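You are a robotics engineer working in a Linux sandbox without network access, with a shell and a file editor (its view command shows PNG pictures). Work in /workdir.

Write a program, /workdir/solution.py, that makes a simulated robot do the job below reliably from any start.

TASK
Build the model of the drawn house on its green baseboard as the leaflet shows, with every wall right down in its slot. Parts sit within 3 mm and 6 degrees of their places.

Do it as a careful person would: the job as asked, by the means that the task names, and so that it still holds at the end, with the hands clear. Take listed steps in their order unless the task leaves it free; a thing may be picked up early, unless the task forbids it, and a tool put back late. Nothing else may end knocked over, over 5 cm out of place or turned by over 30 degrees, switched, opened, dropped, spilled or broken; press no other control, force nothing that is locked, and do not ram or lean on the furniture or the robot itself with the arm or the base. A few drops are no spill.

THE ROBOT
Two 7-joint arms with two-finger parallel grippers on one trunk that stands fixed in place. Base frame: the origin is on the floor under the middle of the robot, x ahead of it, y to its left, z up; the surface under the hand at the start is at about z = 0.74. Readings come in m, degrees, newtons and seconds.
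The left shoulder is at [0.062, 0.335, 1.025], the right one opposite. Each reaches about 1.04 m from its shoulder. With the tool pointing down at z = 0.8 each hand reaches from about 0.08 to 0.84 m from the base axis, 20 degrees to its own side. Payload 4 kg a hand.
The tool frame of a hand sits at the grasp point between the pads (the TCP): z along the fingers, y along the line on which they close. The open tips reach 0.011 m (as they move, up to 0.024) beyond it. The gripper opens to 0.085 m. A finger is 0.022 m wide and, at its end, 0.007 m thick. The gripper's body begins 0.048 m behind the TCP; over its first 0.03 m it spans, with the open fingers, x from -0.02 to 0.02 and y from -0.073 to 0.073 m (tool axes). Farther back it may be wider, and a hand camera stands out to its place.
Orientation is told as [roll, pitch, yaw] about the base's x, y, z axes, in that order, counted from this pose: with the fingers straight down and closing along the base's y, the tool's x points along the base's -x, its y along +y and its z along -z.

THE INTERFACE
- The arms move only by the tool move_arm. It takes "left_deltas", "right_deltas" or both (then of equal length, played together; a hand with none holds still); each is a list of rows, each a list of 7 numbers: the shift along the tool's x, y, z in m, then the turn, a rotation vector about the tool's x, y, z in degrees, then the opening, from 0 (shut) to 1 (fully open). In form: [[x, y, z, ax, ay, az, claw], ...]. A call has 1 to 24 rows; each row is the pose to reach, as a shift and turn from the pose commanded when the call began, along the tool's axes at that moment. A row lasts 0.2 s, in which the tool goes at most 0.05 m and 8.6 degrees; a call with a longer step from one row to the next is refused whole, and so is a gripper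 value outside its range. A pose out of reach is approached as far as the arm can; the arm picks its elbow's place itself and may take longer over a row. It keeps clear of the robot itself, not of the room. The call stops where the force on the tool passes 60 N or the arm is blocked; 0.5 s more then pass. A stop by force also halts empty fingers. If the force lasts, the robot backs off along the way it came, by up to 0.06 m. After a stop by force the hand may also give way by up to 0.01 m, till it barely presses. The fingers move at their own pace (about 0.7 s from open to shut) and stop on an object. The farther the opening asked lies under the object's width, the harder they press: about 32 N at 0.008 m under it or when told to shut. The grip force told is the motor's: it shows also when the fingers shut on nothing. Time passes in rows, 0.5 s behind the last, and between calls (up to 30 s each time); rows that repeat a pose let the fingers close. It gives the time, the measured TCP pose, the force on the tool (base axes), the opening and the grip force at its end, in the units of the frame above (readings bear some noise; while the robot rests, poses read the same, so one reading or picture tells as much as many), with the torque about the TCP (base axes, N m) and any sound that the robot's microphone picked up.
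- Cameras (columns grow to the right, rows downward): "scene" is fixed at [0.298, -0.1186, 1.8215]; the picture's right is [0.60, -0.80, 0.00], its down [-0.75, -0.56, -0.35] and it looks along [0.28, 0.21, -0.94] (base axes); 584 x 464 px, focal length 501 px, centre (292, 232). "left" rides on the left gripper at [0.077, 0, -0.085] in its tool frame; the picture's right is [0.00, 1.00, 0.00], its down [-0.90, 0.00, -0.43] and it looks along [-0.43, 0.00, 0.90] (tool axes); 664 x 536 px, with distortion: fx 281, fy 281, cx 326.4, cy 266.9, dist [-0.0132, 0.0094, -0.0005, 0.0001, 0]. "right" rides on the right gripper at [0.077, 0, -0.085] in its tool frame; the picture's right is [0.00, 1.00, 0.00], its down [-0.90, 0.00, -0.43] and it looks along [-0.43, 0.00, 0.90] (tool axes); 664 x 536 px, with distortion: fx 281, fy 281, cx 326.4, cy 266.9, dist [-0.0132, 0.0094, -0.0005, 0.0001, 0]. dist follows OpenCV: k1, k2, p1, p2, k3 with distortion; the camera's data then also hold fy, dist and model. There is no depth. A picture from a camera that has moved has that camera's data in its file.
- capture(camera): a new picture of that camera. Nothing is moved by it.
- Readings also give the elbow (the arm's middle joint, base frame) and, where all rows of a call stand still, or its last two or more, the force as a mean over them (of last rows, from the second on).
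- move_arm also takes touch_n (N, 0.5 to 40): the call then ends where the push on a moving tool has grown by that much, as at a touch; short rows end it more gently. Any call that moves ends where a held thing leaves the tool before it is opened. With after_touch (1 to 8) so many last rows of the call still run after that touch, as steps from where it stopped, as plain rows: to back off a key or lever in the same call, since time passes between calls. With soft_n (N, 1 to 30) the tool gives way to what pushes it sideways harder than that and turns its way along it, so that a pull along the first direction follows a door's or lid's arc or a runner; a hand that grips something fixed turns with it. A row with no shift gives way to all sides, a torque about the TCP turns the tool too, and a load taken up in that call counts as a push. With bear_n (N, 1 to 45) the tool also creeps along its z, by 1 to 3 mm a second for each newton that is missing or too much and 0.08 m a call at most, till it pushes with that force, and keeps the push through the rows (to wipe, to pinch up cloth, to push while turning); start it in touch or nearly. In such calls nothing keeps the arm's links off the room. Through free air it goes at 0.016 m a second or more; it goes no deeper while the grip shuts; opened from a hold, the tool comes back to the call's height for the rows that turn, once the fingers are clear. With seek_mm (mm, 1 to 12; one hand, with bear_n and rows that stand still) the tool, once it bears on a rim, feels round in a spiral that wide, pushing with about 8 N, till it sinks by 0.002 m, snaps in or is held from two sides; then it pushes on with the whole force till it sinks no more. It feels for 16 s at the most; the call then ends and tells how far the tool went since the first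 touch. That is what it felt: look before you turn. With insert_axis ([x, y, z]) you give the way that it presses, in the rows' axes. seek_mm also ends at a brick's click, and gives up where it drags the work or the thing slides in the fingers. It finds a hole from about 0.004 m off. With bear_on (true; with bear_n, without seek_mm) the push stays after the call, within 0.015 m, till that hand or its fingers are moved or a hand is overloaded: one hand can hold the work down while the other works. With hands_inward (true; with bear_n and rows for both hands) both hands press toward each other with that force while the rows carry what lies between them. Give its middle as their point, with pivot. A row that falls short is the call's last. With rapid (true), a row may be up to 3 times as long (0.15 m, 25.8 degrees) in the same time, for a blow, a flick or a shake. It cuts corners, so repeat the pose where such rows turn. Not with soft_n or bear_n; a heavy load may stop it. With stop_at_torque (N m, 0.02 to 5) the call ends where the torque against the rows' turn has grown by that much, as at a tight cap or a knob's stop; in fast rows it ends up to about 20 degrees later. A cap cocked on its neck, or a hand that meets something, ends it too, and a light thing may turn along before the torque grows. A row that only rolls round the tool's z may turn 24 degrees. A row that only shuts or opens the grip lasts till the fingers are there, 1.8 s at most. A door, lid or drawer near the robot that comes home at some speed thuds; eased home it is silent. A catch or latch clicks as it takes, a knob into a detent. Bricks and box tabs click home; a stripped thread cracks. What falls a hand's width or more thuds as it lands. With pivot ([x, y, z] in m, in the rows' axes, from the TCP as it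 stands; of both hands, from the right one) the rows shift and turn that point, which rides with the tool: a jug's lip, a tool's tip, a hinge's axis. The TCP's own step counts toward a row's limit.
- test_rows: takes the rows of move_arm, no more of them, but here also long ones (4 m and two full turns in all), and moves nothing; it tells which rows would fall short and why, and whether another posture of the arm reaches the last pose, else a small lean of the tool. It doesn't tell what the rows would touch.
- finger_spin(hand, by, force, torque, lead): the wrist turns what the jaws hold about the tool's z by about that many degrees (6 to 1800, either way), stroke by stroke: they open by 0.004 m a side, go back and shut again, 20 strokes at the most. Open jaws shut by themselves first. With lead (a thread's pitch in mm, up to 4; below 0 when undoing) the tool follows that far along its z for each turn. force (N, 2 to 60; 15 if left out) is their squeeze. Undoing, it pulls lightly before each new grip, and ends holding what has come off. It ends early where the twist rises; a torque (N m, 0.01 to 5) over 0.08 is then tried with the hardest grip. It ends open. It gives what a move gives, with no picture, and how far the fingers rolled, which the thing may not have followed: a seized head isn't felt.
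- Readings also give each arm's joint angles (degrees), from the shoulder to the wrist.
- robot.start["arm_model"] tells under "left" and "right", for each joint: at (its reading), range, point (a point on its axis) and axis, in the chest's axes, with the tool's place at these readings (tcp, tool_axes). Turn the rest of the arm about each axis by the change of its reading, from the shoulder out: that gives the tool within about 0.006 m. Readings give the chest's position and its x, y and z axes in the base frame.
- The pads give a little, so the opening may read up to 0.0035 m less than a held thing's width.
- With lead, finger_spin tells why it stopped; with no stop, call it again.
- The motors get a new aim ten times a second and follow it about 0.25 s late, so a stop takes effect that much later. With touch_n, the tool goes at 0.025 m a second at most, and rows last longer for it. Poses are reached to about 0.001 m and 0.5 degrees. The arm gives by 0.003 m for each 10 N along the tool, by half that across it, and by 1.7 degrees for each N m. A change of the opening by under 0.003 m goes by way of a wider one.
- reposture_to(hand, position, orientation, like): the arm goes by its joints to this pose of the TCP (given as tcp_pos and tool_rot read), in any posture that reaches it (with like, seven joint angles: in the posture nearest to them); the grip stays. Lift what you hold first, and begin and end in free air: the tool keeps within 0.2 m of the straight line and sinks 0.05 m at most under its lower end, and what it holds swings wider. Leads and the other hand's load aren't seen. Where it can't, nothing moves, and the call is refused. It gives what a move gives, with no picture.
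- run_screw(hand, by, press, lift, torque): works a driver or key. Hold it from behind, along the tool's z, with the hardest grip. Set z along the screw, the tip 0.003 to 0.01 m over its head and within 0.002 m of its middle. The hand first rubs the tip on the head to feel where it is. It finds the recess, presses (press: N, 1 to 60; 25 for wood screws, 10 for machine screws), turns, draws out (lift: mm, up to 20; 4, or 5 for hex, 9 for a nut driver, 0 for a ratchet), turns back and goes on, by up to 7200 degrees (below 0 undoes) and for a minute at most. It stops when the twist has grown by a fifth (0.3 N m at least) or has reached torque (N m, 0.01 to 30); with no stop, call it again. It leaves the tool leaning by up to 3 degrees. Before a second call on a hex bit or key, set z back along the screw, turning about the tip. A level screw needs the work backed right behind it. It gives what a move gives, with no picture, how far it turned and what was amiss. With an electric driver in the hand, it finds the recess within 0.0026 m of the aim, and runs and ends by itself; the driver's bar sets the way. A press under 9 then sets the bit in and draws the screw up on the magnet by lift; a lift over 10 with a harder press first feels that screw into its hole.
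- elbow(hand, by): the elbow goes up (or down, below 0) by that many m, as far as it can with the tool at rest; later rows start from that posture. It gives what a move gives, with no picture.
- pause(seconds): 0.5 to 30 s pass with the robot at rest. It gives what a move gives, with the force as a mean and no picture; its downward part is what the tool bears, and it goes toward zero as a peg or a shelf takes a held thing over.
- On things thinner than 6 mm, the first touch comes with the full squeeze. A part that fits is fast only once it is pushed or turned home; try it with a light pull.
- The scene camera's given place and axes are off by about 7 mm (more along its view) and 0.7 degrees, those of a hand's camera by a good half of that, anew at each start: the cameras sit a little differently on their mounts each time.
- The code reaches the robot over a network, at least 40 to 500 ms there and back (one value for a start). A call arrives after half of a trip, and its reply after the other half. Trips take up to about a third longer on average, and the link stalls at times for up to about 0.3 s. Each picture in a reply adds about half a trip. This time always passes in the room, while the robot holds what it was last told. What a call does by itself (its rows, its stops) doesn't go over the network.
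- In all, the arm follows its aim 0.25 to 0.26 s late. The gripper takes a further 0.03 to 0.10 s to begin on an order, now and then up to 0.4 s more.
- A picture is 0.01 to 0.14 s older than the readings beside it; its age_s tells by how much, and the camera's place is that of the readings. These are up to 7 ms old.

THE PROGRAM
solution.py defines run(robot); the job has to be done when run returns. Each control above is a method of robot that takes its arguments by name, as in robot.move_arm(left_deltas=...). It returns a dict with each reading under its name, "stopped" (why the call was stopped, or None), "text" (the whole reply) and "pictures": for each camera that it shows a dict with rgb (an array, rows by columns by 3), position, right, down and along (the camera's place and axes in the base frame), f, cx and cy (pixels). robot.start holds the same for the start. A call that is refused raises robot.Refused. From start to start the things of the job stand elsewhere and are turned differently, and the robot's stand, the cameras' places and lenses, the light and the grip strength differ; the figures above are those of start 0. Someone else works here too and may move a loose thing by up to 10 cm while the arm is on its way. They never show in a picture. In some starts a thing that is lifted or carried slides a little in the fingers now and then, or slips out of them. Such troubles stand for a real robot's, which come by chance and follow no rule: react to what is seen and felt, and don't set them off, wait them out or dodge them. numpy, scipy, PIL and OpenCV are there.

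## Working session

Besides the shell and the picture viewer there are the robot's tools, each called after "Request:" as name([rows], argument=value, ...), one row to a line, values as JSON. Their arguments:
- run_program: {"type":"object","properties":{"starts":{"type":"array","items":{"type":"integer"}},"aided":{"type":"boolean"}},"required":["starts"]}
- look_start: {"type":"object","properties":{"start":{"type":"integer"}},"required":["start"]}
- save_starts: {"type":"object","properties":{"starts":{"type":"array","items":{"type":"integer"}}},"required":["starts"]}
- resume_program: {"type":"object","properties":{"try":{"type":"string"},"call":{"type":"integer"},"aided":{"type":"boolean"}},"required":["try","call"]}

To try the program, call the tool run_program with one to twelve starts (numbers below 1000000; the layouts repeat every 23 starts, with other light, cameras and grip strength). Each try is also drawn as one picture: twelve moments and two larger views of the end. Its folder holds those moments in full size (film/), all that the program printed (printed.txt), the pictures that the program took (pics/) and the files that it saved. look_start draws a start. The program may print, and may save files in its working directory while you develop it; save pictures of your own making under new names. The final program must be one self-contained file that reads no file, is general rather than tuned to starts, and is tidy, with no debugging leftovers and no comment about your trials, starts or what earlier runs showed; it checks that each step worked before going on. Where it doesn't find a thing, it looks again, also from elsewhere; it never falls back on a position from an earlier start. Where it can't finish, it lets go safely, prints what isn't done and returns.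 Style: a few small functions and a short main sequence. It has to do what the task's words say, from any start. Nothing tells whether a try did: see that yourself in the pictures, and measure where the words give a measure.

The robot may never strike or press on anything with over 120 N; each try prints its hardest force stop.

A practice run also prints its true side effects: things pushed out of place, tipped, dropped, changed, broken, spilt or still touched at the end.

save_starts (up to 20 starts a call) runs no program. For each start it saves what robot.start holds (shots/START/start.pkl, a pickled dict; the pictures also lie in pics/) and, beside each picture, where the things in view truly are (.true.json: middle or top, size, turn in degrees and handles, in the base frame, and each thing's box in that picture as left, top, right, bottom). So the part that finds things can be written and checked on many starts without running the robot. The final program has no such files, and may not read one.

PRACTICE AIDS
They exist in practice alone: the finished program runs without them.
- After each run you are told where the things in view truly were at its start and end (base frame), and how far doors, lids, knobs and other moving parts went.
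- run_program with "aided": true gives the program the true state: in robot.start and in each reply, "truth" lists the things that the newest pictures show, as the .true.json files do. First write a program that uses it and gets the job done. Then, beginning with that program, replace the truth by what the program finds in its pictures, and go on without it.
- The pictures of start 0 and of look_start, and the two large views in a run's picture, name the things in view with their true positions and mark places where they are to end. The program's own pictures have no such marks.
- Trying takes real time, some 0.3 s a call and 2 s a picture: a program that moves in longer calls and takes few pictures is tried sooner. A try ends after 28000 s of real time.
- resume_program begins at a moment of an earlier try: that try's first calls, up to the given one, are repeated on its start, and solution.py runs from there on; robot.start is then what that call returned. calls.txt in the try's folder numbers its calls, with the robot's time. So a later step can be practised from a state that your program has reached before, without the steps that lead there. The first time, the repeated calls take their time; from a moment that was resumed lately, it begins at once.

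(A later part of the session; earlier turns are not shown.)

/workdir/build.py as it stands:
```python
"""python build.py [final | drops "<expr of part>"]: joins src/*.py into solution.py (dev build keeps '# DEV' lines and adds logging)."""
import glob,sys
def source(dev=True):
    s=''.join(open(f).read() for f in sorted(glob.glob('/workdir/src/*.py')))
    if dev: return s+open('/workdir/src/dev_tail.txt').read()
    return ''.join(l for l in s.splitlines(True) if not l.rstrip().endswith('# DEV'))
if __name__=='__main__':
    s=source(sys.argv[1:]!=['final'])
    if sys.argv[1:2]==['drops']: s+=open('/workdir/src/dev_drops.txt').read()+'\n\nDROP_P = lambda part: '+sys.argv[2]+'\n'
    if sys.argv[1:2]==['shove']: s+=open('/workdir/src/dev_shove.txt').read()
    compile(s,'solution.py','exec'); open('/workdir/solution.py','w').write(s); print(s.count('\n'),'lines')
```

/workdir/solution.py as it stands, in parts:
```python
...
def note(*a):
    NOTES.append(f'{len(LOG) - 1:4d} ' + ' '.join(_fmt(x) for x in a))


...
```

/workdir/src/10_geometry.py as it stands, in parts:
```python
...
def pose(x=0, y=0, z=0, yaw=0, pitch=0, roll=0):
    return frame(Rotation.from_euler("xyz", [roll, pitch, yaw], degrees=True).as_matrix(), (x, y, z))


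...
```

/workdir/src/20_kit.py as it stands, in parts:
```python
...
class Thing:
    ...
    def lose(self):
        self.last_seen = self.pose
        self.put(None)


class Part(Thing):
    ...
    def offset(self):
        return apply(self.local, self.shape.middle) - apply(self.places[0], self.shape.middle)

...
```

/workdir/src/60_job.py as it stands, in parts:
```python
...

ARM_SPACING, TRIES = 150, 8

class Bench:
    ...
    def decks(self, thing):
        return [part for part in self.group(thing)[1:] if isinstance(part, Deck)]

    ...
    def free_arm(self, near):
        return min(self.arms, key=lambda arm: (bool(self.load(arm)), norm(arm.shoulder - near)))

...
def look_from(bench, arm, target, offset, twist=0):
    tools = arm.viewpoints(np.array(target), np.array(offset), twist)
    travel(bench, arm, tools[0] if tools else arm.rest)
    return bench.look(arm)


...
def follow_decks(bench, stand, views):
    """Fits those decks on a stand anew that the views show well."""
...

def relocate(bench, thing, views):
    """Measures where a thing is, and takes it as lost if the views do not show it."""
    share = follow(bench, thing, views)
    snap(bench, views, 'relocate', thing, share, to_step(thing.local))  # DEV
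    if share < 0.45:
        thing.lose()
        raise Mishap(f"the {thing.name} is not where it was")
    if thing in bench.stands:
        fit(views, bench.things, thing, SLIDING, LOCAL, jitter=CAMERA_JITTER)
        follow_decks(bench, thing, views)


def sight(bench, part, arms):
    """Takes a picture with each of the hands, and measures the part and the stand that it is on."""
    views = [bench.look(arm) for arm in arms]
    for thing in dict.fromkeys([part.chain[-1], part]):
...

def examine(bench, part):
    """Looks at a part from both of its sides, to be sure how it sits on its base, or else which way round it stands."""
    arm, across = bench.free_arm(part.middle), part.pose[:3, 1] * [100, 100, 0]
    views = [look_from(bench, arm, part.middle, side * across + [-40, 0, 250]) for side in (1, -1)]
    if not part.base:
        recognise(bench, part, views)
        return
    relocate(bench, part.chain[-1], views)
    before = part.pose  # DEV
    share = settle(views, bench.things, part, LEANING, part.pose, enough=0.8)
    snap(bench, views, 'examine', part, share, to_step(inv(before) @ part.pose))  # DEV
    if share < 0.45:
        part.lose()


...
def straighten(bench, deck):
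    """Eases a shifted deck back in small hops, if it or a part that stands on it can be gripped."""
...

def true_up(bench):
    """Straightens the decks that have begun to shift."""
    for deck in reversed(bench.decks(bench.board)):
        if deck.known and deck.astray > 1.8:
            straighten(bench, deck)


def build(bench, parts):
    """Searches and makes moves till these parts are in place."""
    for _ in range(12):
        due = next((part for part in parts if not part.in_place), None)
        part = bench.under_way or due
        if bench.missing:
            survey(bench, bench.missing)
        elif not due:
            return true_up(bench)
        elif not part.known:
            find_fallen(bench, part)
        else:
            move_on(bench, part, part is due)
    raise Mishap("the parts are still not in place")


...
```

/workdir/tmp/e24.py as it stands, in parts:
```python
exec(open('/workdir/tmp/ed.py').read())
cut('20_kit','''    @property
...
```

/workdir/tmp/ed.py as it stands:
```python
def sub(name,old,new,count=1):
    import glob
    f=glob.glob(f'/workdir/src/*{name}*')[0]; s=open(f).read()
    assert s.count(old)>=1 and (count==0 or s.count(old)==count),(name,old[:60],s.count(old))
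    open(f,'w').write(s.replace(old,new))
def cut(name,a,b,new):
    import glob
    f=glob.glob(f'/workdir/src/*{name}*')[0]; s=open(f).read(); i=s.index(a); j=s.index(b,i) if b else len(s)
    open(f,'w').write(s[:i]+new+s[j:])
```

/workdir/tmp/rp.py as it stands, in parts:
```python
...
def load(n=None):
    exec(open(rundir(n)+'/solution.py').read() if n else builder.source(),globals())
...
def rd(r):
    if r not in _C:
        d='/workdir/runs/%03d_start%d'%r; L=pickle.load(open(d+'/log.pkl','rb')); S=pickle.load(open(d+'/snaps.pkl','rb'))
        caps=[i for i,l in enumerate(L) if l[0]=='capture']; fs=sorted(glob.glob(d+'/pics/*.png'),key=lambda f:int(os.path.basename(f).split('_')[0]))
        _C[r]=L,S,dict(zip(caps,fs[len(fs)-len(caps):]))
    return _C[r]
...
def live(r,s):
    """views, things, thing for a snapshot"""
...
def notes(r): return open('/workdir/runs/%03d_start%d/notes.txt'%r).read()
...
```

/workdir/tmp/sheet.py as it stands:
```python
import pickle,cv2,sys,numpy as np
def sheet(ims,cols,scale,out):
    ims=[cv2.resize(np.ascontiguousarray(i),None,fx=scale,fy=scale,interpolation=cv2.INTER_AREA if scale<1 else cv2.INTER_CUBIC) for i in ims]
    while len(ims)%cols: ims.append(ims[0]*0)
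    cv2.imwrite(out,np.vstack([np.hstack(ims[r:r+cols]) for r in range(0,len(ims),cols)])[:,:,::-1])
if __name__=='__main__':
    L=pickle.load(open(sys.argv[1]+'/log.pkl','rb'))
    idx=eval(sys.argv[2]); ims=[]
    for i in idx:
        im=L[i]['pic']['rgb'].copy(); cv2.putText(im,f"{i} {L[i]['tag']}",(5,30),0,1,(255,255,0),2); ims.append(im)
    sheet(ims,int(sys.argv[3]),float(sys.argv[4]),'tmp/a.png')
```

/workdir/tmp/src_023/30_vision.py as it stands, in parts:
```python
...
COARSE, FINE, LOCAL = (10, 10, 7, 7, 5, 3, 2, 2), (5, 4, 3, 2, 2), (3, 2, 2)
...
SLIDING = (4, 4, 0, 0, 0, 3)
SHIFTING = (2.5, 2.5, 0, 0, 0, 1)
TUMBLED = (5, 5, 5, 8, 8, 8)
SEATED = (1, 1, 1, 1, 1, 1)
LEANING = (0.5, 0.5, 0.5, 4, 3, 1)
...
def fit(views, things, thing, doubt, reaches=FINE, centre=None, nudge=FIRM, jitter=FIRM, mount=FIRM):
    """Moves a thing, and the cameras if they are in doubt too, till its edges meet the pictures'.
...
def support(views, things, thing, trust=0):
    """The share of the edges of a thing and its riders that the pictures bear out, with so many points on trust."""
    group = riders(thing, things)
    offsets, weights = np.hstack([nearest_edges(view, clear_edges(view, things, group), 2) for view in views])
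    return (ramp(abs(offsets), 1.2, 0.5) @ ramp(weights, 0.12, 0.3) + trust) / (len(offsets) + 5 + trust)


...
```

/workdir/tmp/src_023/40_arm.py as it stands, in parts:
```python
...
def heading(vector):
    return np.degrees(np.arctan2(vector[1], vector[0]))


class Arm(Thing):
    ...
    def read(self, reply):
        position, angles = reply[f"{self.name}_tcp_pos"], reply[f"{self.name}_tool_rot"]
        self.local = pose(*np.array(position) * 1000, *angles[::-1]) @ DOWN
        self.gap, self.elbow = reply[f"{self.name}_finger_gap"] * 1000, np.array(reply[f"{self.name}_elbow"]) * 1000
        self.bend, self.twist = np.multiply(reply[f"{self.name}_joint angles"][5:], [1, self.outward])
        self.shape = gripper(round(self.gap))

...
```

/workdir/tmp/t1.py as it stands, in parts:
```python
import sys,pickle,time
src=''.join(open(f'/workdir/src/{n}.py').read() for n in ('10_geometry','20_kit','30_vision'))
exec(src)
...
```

```bash
cd /workdir; awk '$1>=496 && $1<=562' runs/024_start157/notes.txt | cut -c1-200; cat tmp/rp.py | head -80; cat tmp/sh.py
```

```text
 496 recognise wing storey [0.74 0.74 0.73 0.73 0.07 0.07] [558.39 -336.88 740.00 0.00 0.00 79.82]
 496 plan wing storey left w 52 final True cost 7.07 lean 37.50 [725.30 152.30 823.78 -0.23 -0.15 97.82]
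 499 relocate wing storey 0.95 [558.45 -336.25 740.00 0.00 0.00 79.65]
 502 at grip [0.36 0.26 -0.22 -0.05 0.10 0.20] 52.00
 507 relocate baseboard 0.94 [697.58 98.73 740.00 0.00 0.00 -82.75]
 507 decks w 0.82 [-0.43 -0.07 0.12] p 0.88 [0.23 0.20 -0.17]
 507 measure wing storey 0.94 [5.75 1.13 67.61 -0.04 -0.24 0.46] slip [-0.31 0.04 -0.51 -0.02 -0.11 0.27] gap 52.00
 510 relocate baseboard 0.89 [697.43 98.68 740.00 0.00 0.00 -82.68]
 510 decks w 0.81 [0.16 0.19 -0.00] p 0.87 [0.23 0.08 -0.23]
 510 measure wing storey 0.97 [2.27 -1.61 23.89 -0.29 -0.48 0.60] slip [0.00 -0.17 0.40 -0.28 -0.22 0.05] gap 52.00
 512 down [-1.14 -0.42 0.49 -0.06 0.50 0.13]
 517 relocate baseboard 0.85 [697.62 98.72 740.00 0.00 0.00 -82.75]
 517 decks w 0.69 [0.87 0.79 -0.03] p 0.69 [0.39 1.66 -0.40]
 517 relocate wing storey 0.86 [5.25 10.45 15.52 -0.79 0.39 -179.65]
 517 placed wing storey [1.50 -1.45 -1.48 -0.25 -0.51 0.35]
 517 STRAIGHTEN porch deck 2.05 by long boarded wall left 8 0.16
 520 relocate baseboard 0.95 [697.43 98.66 740.00 0.00 0.00 -82.79]
 520 decks w 0.04 [0.87 0.79 -0.03] p 0.81 [0.19 0.44 -0.27]
 520 relocate long boarded wall 0.89 [-0.26 -17.50 9.84 0.65 0.02 179.97]
 523 at grip [-0.74 0.08 -1.02 0.01 0.08 -0.11] 7.80
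 526 relocate baseboard 0.92 [697.82 98.58 740.00 0.00 0.00 -82.84]
 526 decks w 0.82 [0.43 0.41 -0.10] p 0.77 [0.03 0.64 -0.11]
 531 relocate baseboard 0.92 [697.77 98.63 740.00 0.00 0.00 -82.82]
 531 decks w 0.81 [-0.79 1.00 0.34] p 0.84 [0.19 0.63 -0.11]
 531 relocate long boarded wall 0.97 [-0.09 -17.08 9.84 0.26 -0.66 179.94]
 531 STRAIGHTENED porch deck 0.75
 535 recognise wing roof [0.75 0.75 0.69 0.69 0.47 0.47] [645.34 -284.62 740.00 0.00 0.00 90.01]
 535 plan wing roof left w 16 final True cost 5.61 lean 37.50 [727.09 153.81 855.30 0.01 -0.73 97.88]
 538 relocate wing roof 0.95 [645.30 -284.66 740.00 0.00 0.00 90.02]
 541 at grip [-0.25 -1.01 -0.84 -0.09 0.00 -0.15] 16.00
 546 relocate baseboard 0.93 [697.44 98.37 740.00 0.00 0.00 -82.86]
 546 decks w 0.95 [0.89 0.34 0.09] p 0.89 [0.31 0.55 -0.17]
 546 measure wing roof 0.90 [1.55 -0.54 35.17 0.39 -0.02 -0.41] slip [-1.41 0.36 -0.56 0.33 -0.01 -0.50] gap 16.00
 549 relocate baseboard 0.89 [697.25 98.42 740.00 0.00 0.00 -82.84]
 549 decks w 0.87 [0.84 0.45 0.03] p 0.88 [0.39 0.57 -0.21]
 549 measure wing roof 0.93 [-1.06 -0.82 15.77 -0.20 0.16 0.22] slip [-0.01 -0.02 0.12 0.11 -0.06 0.07] gap 16.00
 550    >> 1220.50 stopped in row 18 (left hand): touch [-0.20 0.40 0.70]
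 550 down [-0.31 0.33 1.68 0.21 0.06 -0.26]
 555 relocate baseboard 0.95 [697.45 98.38 740.00 0.00 0.00 -82.92]
 555 decks w 0.76 [0.64 0.74 0.10] p 0.88 [0.31 0.69 -0.14]
 555 relocate wing roof 0.94 [-0.83 0.69 34.82 0.46 0.51 -0.33]
 555 placed wing roof [-0.83 0.69 1.82 0.46 0.51 -0.33]
 560 relocate baseboard 0.87 [697.36 98.27 740.00 0.00 0.00 -82.89]
 560 decks w 0.76 [1.24 0.86 0.03] p 0.85 [0.63 0.70 -0.10]
 560 examine wing roof 0.73 [0.40 -0.02 0.44 1.05 0.19 0.02]
 560 plan wing roof left w 16 final True cost 0.46 lean 7.84 [726.97 151.42 855.30 0.01 -0.73 97.51]
 562 relocate baseboard 0.96 [697.59 98.79 740.00 0.00 0.00 -82.77]
 562 decks w 0.94 [1.23 0.51 0.00] p 0.86 [0.55 0.45 -0.37]
 562 relocate wing roof 0.94 [-0.43 0.55 35.17 0.89 0.48 -0.30]
"""Offline tools. exec this; load() the source; snaps(run) gives the logged fit snapshots as live objects."""
import sys,os; sys.path[:0]=['/workdir','/workdir/tmp']
import build as builder,glob,copy,pickle
from sheet import sheet
def rundir(n): return glob.glob(f'/workdir/runs/{int(n):03d}_*')[0]
def load(n=None):
    exec(open(rundir(n)+'/solution.py').read() if n else builder.source(),globals())
def draw(v,things,centre=None,half=80,size=480,dots=True):
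    if centre is None: x0=y0=0; sc=1; W,H=664,536
    else: c=v.pixels(centre); x0,y0=c-half; sc=size/2/half; W=H=size
    im=cv2.warpAffine(v.picture['rgb'],np.array([[sc,0,-x0*sc],[0,sc,-y0*sc]],'f8'),(W,H),flags=cv2.INTER_CUBIC)
    if dots:
        e=clear_edges(v,things,things); px=e.pixels; o,w=nearest_edges(v,e,2)
        for u,a,b in zip(px,o,w): cv2.circle(im,tuple(((u-[x0,y0])*sc*16).astype(int)),14 if sc>1 else 8,(0,255,0) if b>.15 and abs(a)<.8 else (255,0,0),-1,cv2.LINE_AA,4)
    return im
_C={}
def rd(r):
    if r not in _C:
        d='/workdir/runs/%03d_start%d'%r; L=pickle.load(open(d+'/log.pkl','rb')); S=pickle.load(open(d+'/snaps.pkl','rb'))
        caps=[i for i,l in enumerate(L) if l[0]=='capture']; fs=sorted(glob.glob(d+'/pics/*.png'),key=lambda f:int(os.path.basename(f).split('_')[0]))
        _C[r]=L,S,dict(zip(caps,fs[len(fs)-len(caps):]))
    return _C[r]
def pic(r,i):
    L,S,files=rd(r); p=dict(next(iter(L[i][2]['pictures'].values()))); p['rgb']=cv2.imread(files[i])[:,:,::-1].copy(); p['call']=i; return p
def live(r,s):
    """views, things, thing for a snapshot"""
    st,pa=make_kit(); N={t.name:t for t in st+pa}
    views=[View(pic(r,i),p,[Body(fingers(hs[0][0]),hs[0][1]),Body(gripper(hs[1][0]),hs[1][1])]) for i,p,hs in s['views']]
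    for n in('left','right'): N[n]=Thing(n,None,None,views[0].hands[0].pose if rd(r)[0][s['views'][0][0]][1]['camera']==n else views[0].hands[1].pose)
    for n,(p,b) in s['things'].items(): N[n].put(p)
    for n,(p,b) in s['things'].items():
        if b: N[n].put(p,N[b])
    return views,[N[n] for n in s['things']],N[s['name']]
def snapat(r,i,name=None): return [s for s in rd(r)[1] if s['i']==i and name in(None,s['name'])][-1]
def show(items,half=60,cols=4,both=True,scale=1,gain=1):
    ims=[]
    for r,i,*name in items:
        views,things,t=live(r,snapat(r,i,*name))
        for v in views:
            for dots in ((0,1) if both else (1,)):
                im=draw(v,things,t.middle if half else None,half,dots=dots)
                if gain!=1: im=np.uint8(255*(im/255)**(1/gain))
                cv2.putText(im,f'{r[1]}:{i}',(5,25),0,.8,(255,255,0),2); ims.append(im)
    sheet(ims,cols,scale,'/workdir/tmp/a.png')
def offline_bench(r,S):
    """a Bench in the state of a snapshot"""
    class R: start=rd(r)[0][0][2]; Refused=KeyError
    b=Bench(R); N={t.name:t for t in b.stands+b.parts+b.arms}
    for a in b.arms: a.read(rd(r)[0][max(j for j in range(S['i']+1) if rd(r)[0][j][0]!='capture')][2])
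    for n,(p,base) in S['things'].items(): N[n].put(p)
    for n,(p,base) in S['things'].items():
        if base: N[n].put(p,N[base])
    b.table=(PLAN[...,0]>b.board.pose[0,3]-270)&(PLAN[...,0]<b.board.pose[0,3]+130)&(abs(PLAN[...,1])<600)
    return b,N[S['name']]
import re
def notes(r): return open('/workdir/runs/%03d_start%d/notes.txt'%r).read()
def raw(r,j,cal=True):
    mounts={m[0]:from_step(np.array(m[1].split(),float)) for m in re.findall(r'calibrate (\w+) \[([^\]]*)\]',notes(r))}
    p=pic(r,j); cam=frame(Rotation.from_matrix(np.c_[p['right'],p['down'],p['along']]).as_matrix(),np.array(p['position'])*1000)
    return View(p,cam@(mounts[rd(r)[0][j][1]['camera']] if cal else np.eye(4)),[Body(fingers(85),cam@inv(LENS))])
def table_of(r):
    i=int([l for l in notes(r).split('\n') if 'recognise wall rack' in l][0].split()[0]); things=live(r,rd(r)[1][0])[1]; T=np.zeros(PLAN.shape[:2],bool)
    for j in [j for j in rd(r)[2] if j<=i][-4:]:
        v=raw(r,j); T|=(v.plan[BLUE]>0)|(paint(v,things,(0,0),T.shape)>0)
    return T
exec(open('/workdir/tmp/rp.py').read()); load(); exec(sys.argv[1])
```

```bash
cd /workdir; python - <<'EOF'
import glob,re,numpy as np,collections
D=collections.defaultdict(list)
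for f in glob.glob('runs/02[0-4]*/notes.txt')+glob.glob('runs/01[7-9]*/notes.txt'):
    if '023' in f: continue
    fin=False
    for l in open(f):
        if ' plan ' in l: fin='final True' in l
        m=re.search(r'placed (.*) \[(.*)\]',l)
        if m and fin: D[m[1]].append(np.array(m[2].split(),float))
np.set_printoptions(suppress=True,precision=2,linewidth=200)
for k,v in D.items():
    v=np.array(v); print(f'{k:20s}',len(v),'med',np.median(v[:,:3],0),'sd',v[:,:3].std(0),'z lo/hi',np.sort(v[:,2])[[0,1,-2,-1]],'tilt max',abs(v[:,3:5]).max())
EOF
```

```text
staircase            41 med [0.01 0.12 0.02] sd [0.19 0.18 0.1 ] z lo/hi [-0.23 -0.22  0.17  0.23] tilt max 0.5
tall glazed wall     43 med [-0.09  0.16 -0.03] sd [0.29 0.31 0.18] z lo/hi [-0.33 -0.29  0.29  0.52] tilt max 0.66
short plain wall     41 med [ 0.03 -0.12  0.09] sd [0.23 0.18 0.12] z lo/hi [-0.18 -0.12  0.31  0.31] tilt max 0.32
arched door wall     40 med [0.06 0.   0.05] sd [0.2  0.24 0.11] z lo/hi [-0.16 -0.13  0.26  0.26] tilt max 0.4
arched window wall   41 med [-0.14  0.15 -0.01] sd [0.3  0.23 0.07] z lo/hi [-0.15 -0.15  0.1   0.13] tilt max 0.56
long plain wall      41 med [0.08 0.05 0.05] sd [0.23 0.15 0.06] z lo/hi [-0.07 -0.04  0.17  0.22] tilt max 0.43
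wing end wall        41 med [ 0.04 -0.04  0.04] sd [0.18 0.2  0.07] z lo/hi [-0.13 -0.09  0.19  0.2 ] tilt max 0.43
wing window wall     40 med [-0.01 -0.16 -0.04] sd [0.21 0.36 0.1 ] z lo/hi [-0.19 -0.19  0.19  0.24] tilt max 0.59
wing back wall       40 med [ 0.01 -0.06 -0.08] sd [0.34 0.19 0.12] z lo/hi [-0.3  -0.28  0.16  0.18] tilt max 0.4
left column          40 med [ 0.01  0.09 -0.23] sd [0.31 0.27 0.1 ] z lo/hi [-0.37 -0.34 -0.01 -0.  ] tilt max 0.74
right column         38 med [ 0.03 -0.06 -0.19] sd [0.24 0.27 0.15] z lo/hi [-0.6  -0.5   0.04  0.07] tilt max 0.42
wing deck            42 med [-0.13  0.07 -0.1 ] sd [0.63 0.82 0.15] z lo/hi [-0.59 -0.5   0.19  0.25] tilt max 0.46
porch deck           37 med [ 0.02  0.02 -0.05] sd [0.42 0.84 0.09] z lo/hi [-0.32 -0.27  0.07  0.14] tilt max 0.39
low glazed wall      37 med [ 0.11  0.04 -0.12] sd [0.35 0.79 0.21] z lo/hi [-0.92 -0.66  0.14  0.38] tilt max 2.52
short upper wall     36 med [-0.07 -0.18 -0.01] sd [0.42 0.24 0.24] z lo/hi [-0.51 -0.46  0.43  0.56] tilt max 0.36
long boarded wall    36 med [-0.01 -0.01 -0.03] sd [0.32 0.29 0.16] z lo/hi [-0.27 -0.26  0.34  0.39] tilt max 0.38
long upper wall      36 med [-0.15  0.01  0.06] sd [0.32 0.2  0.13] z lo/hi [-0.25 -0.15  0.32  0.41] tilt max 0.46
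wing storey          36 med [-0.01 -0.07  0.02] sd [0.35 0.3  0.27] z lo/hi [-1.48 -0.19  0.27  0.31] tilt max 0.59
wing roof            44 med [-0.11  0.03  0.17] sd [0.52 0.31 0.66] z lo/hi [-0.17 -0.15  1.82  1.85] tilt max 0.57
main roof            36 med [ 0.02 -0.11 -0.12] sd [0.59 0.77 0.14] z lo/hi [-0.32 -0.31  0.22  0.26] tilt max 0.5
```

```bash
cd /workdir; cp -r src tmp/src_024; cat > tmp/e25.py <<'EOF'
exec(open('/workdir/tmp/ed.py').read())
sub('60_job','''def relocate(bench, thing, views):''','''def bed_down(bench, part, views):
    """Takes a part that is right down as level and at its proper height, and measures its place once more."""
    if part.right_down:
        part.local = pose(*(part.places[0][:3, 3] + part.offset * [1, 1, 0]), heading(part.local[:3, 0]))
        fit(views, bench.things, part, PLAY, LOCAL)


def relocate(bench, thing, views):''')
sub('60_job','''        follow_decks(bench, thing, views)


def sight(''','''        follow_decks(bench, thing, views)
    else:
        bed_down(bench, thing, views)


def sight(''')
sub('30_vision','SHIFTING = (2.5, 2.5, 0, 0, 0, 1)\n','SHIFTING = (2.5, 2.5, 0, 0, 0, 1)\nPLAY = (0.5, 0.5, 0, 0, 0, 0.5)\n')
cut('60_job','def examine(bench, part):','    if not part.base:\n        recognise','''def look_round(bench, part):
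    """Takes a picture from each side of a part."""
    arm, across = bench.free_arm(part.middle), part.pose[:3, 1] * [100, 100, 0]
    return [look_from(bench, arm, part.middle, side * across + [-40, 0, 250]) for side in (1, -1)]


def examine(bench, part):
    """Makes sure how a part sits on its base, or else which way round it stands."""
    views = look_round(bench, part)
''')
sub('60_job','''    if share < 0.45:
        part.lose()


def review''','''    if share < 0.45:
        part.lose()
    bed_down(bench, part, views)


def review''')
cut('60_job','def true_up(bench):','def build(bench','''def true_up(bench):
    """Straightens the decks that have begun to shift, if a second look bears that out."""
    for deck in reversed(bench.decks(bench.board)):
        if deck.known and deck.astray > DRIFT:
            relocate(bench, bench.board, look_round(bench, deck))
            note('SECOND LOOK', deck.name, deck.astray)  # DEV
            if deck.astray > DRIFT:
                straighten(bench, deck)


''')
sub('60_job','ARM_SPACING, TRIES = 150, 8','ARM_SPACING, DRIFT, TRIES = 150, 1.7, 8')
EOF
python tmp/e25.py; cat > tmp/bd.py <<'EOF'
exec(open('/workdir/tmp/rp.py').read()); load()
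import collections,types
D=collections.defaultdict(list)
for n in eval(sys.argv[1]):
    r=(24,n)
    for s in rd(r)[1]:
        if s['what'] not in('relocate','examine') or s['name'] in('baseboard','wall rack','column holder'): continue
        if s['things'][s['name']][1] in (None,'wall rack','column holder'): continue
        views,things,t=live(r,s)
        if not t.right_down: continue
        a=support(views,things,t); o=t.offset
        bed_down(types.SimpleNamespace(things=things),t,views)
        b=support(views,things,t); D[t.name].append([a,b,*o,*t.offset[:2]])
        if abs(a-b)>.12 or norm(o[:2]-t.offset[:2])>.6: print(n,s['i'],t.name,round(a,2),round(b,2),o,t.offset)
for k,v in D.items():
    v=np.array(v); print(f'{k:20s}',len(v),v[:,:2].mean(0),'rms',np.sqrt((v[:,2:]**2).mean(0)))
EOF
python tmp/bd.py "range(151,159)"
```

```text
153 394 wing deck 0.93 0.8 [-0.55  0.37  0.56] [-0.23  0.3   0.  ]
156 344 low glazed wall 0.89 0.87 [-0.38  0.38 -0.29] [ 0.26  0.08 -0.  ]
156 432 low glazed wall 0.88 0.64 [-0.19  0.25  0.51] [ 0.45  0.11 -0.  ]
156 446 low glazed wall 0.81 0.68 [-0.32 -0.28 -0.16] [ 0.08 -0.22 -0.  ]
157 517 wing storey 0.86 0.67 [-1.32  1.36 -1.48] [-0.34  0.34  0.  ]
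157 763 low glazed wall 0.81 0.75 [-0.81  0.02 -0.28] [-0.18  0.03  0.  ]
157 817 wing roof 0.96 0.53 [-0.71  0.6   1.37] [-0.32  0.34 -0.  ]
staircase            8 [0.9 0.9] rms [0.17 0.16 0.1  0.2  0.18]
tall glazed wall     10 [0.8 0.8] rms [0.15 0.22 0.15 0.17 0.22]
short plain wall     8 [0.93 0.93] rms [0.17 0.21 0.15 0.13 0.22]
arched door wall     8 [0.92 0.92] rms [0.16 0.17 0.12 0.2  0.2 ]
arched window wall   8 [0.89 0.89] rms [0.23 0.14 0.03 0.23 0.15]
long plain wall      8 [0.96 0.96] rms [0.19 0.14 0.11 0.2  0.14]
wing end wall        8 [0.92 0.91] rms [0.15 0.19 0.12 0.15 0.21]
wing window wall     8 [0.96 0.96] rms [0.24 0.26 0.08 0.21 0.11]
wing back wall       8 [0.96 0.96] rms [0.29 0.1  0.09 0.31 0.13]
left column          8 [0.87 0.85] rms [0.3  0.29 0.26 0.24 0.37]
right column         8 [0.86 0.84] rms [0.27 0.23 0.25 0.33 0.26]
wing deck            18 [0.9  0.87] rms [1.43 1.01 0.29 1.49 0.95]
porch deck           13 [0.93 0.93] rms [1.07 2.28 0.15 1.08 2.29]
low glazed wall      21 [0.79 0.76] rms [0.4  0.33 0.36 0.25 0.36]
short upper wall     8 [0.93 0.93] rms [0.24 0.22 0.34 0.16 0.19]
long boarded wall    14 [0.94 0.93] rms [0.22 0.37 0.2  0.22 0.28]
long upper wall      8 [0.89 0.89] rms [0.27 0.18 0.2  0.25 0.19]
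wing storey          12 [0.95 0.93] rms [0.4  0.4  0.49 0.17 0.11]
wing roof            12 [0.91 0.86] rms [0.26 0.2  0.46 0.23 0.13]
main roof            15 [0.91 0.89] rms [1.44 1.91 0.22 1.47 1.93]
```

```bash
cd /workdir; python build.py final; awk 'length>120' solution.py; grep -nE 'note\(|snap|DEV|merit =|truth|open\(' solution.py; python -m pyflakes solution.py 2>&1 | head; sed -n 60,202p solution.py; python build.py
```

```text
1653 lines
493:    merit = np.sqrt(abs(peak)) * np.exp(-(steps / reach) ** 2) * ((peak > before) & (peak >= after) & (peak > 4))
python3.13: No module named pyflakes

def unit(vectors):
    return vectors / (norm(vectors, axis=-1, keepdims=True) + 1e-12)


def angle(cosine):
    return np.degrees(np.arccos(np.clip(cosine, -1, 1)))


def swing(start, end):
    """The shortest turn from one direction to another, as a rotation vector."""
    return unit(np.cross(start, end)) * angle(unit(start) @ unit(end))


def distinct(places, spacing, count):
    """The first so many poses that differ from each other."""
    kept = []
    for place in places:
        if len(kept) < count and all(norm(to_step(inv(other) @ place)) > spacing for other in kept):
            kept.append(place)
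    return kept


def ramp(value, zero, one):
    return np.clip((value - zero) / (one - zero), 0, 1)


# ---------------------------------------------------------------- shapes

BLUE, GREEN, WOOD, LIGHT, DARK = range(5)
CORNERS = np.array(list(product((-1, 1), repeat=3)))
CIRCLE = np.array([turn(Z * a) @ X for a in np.arange(0, 360, 22.5)])
Piece = namedtuple("Piece", "edges hull colour centre halves facing")
Handle = namedtuple("Handle", "piece axes most_lean", defaults=[180])
Body = namedtuple("Body", "shape pose")


def edge(a, b, normals, radius=0, bright=False):
    """Samples along an edge: point, direction, its faces' normals, a round outline's radius, if it is a bright line."""
    points = np.linspace(a, b, max(1, round(norm(b - a) / 3)) + 2)[1:-1]
    return np.c_[points, np.tile([*unit(b - a), *normals[0], *normals[1], radius, bright], (len(points), 1))]


def box(x, y, length, width, bottom, top, colour=DARK, bevel=0):
    centre, half = np.array([x, y, (bottom + bevel + top) / 2]), np.array([length, width, top - bottom - bevel]) / 2
    edges = []
    for i, a, b in product(range(3), (-1, 1), (-1, 1)):
        first, second = a * AXES[i - 1], b * AXES[i - 2]
        middle, along = centre + half * (first + second), half * AXES[i]
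        edges.append(edge(middle - along, middle + along, (first, second)))
    return Piece(edges, centre + half * CORNERS - bevel * Z * (CORNERS < 0), colour, centre, [half], None)


def cylinder(diameter, start, end, rim=False):
    """A light cylinder along z; with rim, the edge round its end counts too."""
    radius, outward = diameter / 2, np.sign(end - start) * Z
    edges = [edge(Z * start, Z * end, (Z, -Z), side * radius) for side in (-1, 1)]
    if rim:
        edges += [[*(n * radius + Z * end), *np.cross(Z, n), *outward, *n, 0, False]
                  for n in (*CIRCLE, *CIRCLE @ turn(11.25 * Z))]
    hull = np.vstack([CIRCLE * radius + Z * z for z in (start, end)])
    return Piece(edges, hull, LIGHT, hull.mean(0), CIRCLE[1:4] * radius + abs(end - start) / 2 * Z, None)


def mark(centre, length, width, colour=None, facing=Z, bright=False):
    """A flat rectangle on a face: a label, a window or the mouth of a slot."""
    hull = centre + np.array([(-1, -1), (1, -1), (1, 1), (-1, 1)]) @ [X * length, np.cross(facing, X) * width] / 2
    edges = [edge(hull[i - 1], hull[i], (facing, facing), 0, bright) for i in range(4)]
    return Piece(edges, hull, colour, centre, [], facing)


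def hole(centre, diameter):
    hull = centre + CIRCLE * diameter / 2
    edges = [[*p, *np.cross(Z, n), *Z, *Z, 0, False] for p, n in zip(hull, CIRCLE)]
    return Piece(edges, hull, None, centre, [], Z)


class Shape:
    """A rigid body of pieces, of which the first gives its main colour, and the handles to grip it by."""

    def __init__(self, *pieces, handles=()):
        self.pieces, self.handles = pieces, handles
        self.hull = np.vstack([p.hull for p in pieces])
        self.centres = np.array([p.centre for p in pieces for _ in p.halves])
        self.halves = np.array([half for p in pieces for half in p.halves])
        self.middle = np.average(self.centres, 0, self.halves.prod(1))
        self.volume = 8 * self.halves.prod(1).sum()
        edges = np.vstack([rows for p in pieces for rows in p.edges])
        across = 0.2 * (edges[:, 6:9] - edges[:, 9:12])
        flush = self.holds(edges[:, :3] + across) | self.holds(edges[:, :3] - across)
        self.edges = edges[~(flush & across.any(1) & (edges[:, 12] == 0))]
        plain = self.edges[self.edges[:, 13] == 0]
        self.few_edges = plain[np.linspace(0, len(plain) - 1, 48, dtype=int)]

    def holds(self, points):
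        return (abs(points[:, None] - self.centres) < self.halves + 0.01).all(2).any(1)


class Solids:
    """The boxes of several bodies, for distances and lines of sight."""

    def __init__(self, bodies):
        frames = [(inv(body.pose), body.shape) for body in bodies]
        self.rotations = np.array([f[:3, :3] for f, shape in frames for _ in shape.centres])
        self.offsets = np.vstack([f[:3, 3] - shape.centres for f, shape in frames])[..., None]
        self.halves = np.vstack([shape.halves for _, shape in frames])[..., None]
        self.owners = [body for body in bodies for _ in body.shape.centres]

    def distance(self, points):
        outside = abs(self.rotations @ points.T + self.offsets) - self.halves
        return (norm(np.maximum(outside, 0), axis=1) + np.minimum(outside.max(1), 0)).min(0)

    def entry(self, starts, ends, margin=0):
        """How far from each start to its end (0 to 1) the first box is met; 1 where none is."""
        start, ray = self.rotations @ starts.T + self.offsets, self.rotations @ (ends - starts).T + 1e-9
        middle, spread = -start / ray, (self.halves + margin) / abs(ray)
        enters, leaves = np.clip((middle - spread).max(1), 0, 1), (middle + spread).min(1)
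        return np.where(enters < leaves, enters, 1).min(0)

    def hide(self, points, eye, owner):
        """Which of the owner's points cannot be seen from the eye."""
        return self.entry(points, eye, np.array([-0.1 if o is owner else 1.0 for o in self.owners])[:, None, None]) < 1

    def heights(self, grid, eye):
        """At what height the lines of sight from the eye to a grid on the table end."""
        rows = [self.entry(np.broadcast_to(eye, row.shape), row) for row in grid]
        return eye[2] + np.array(rows) * (TABLE_Z - eye[2])


def corners(body):
    return apply(body.pose, body.shape.hull)


def clearance(body, others):
    """The least distance from a body to the others (below 0 where they overlap), up to 20."""
    low, high = corners(body).min(0) - 20, corners(body).max(0) + 20
    near = [o for o in others if (corners(o).max(0) > low).all() and (corners(o).min(0) < high).all()]
    if not near:
        return 20.0
    own, theirs = (np.vstack([apply(b.pose, b.shape.edges[:, :3]) for b in group]) for group in ([body], near))
    return min(20.0, Solids(near).distance(own).min(), Solids([body]).distance(theirs).min())


1759 lines
```

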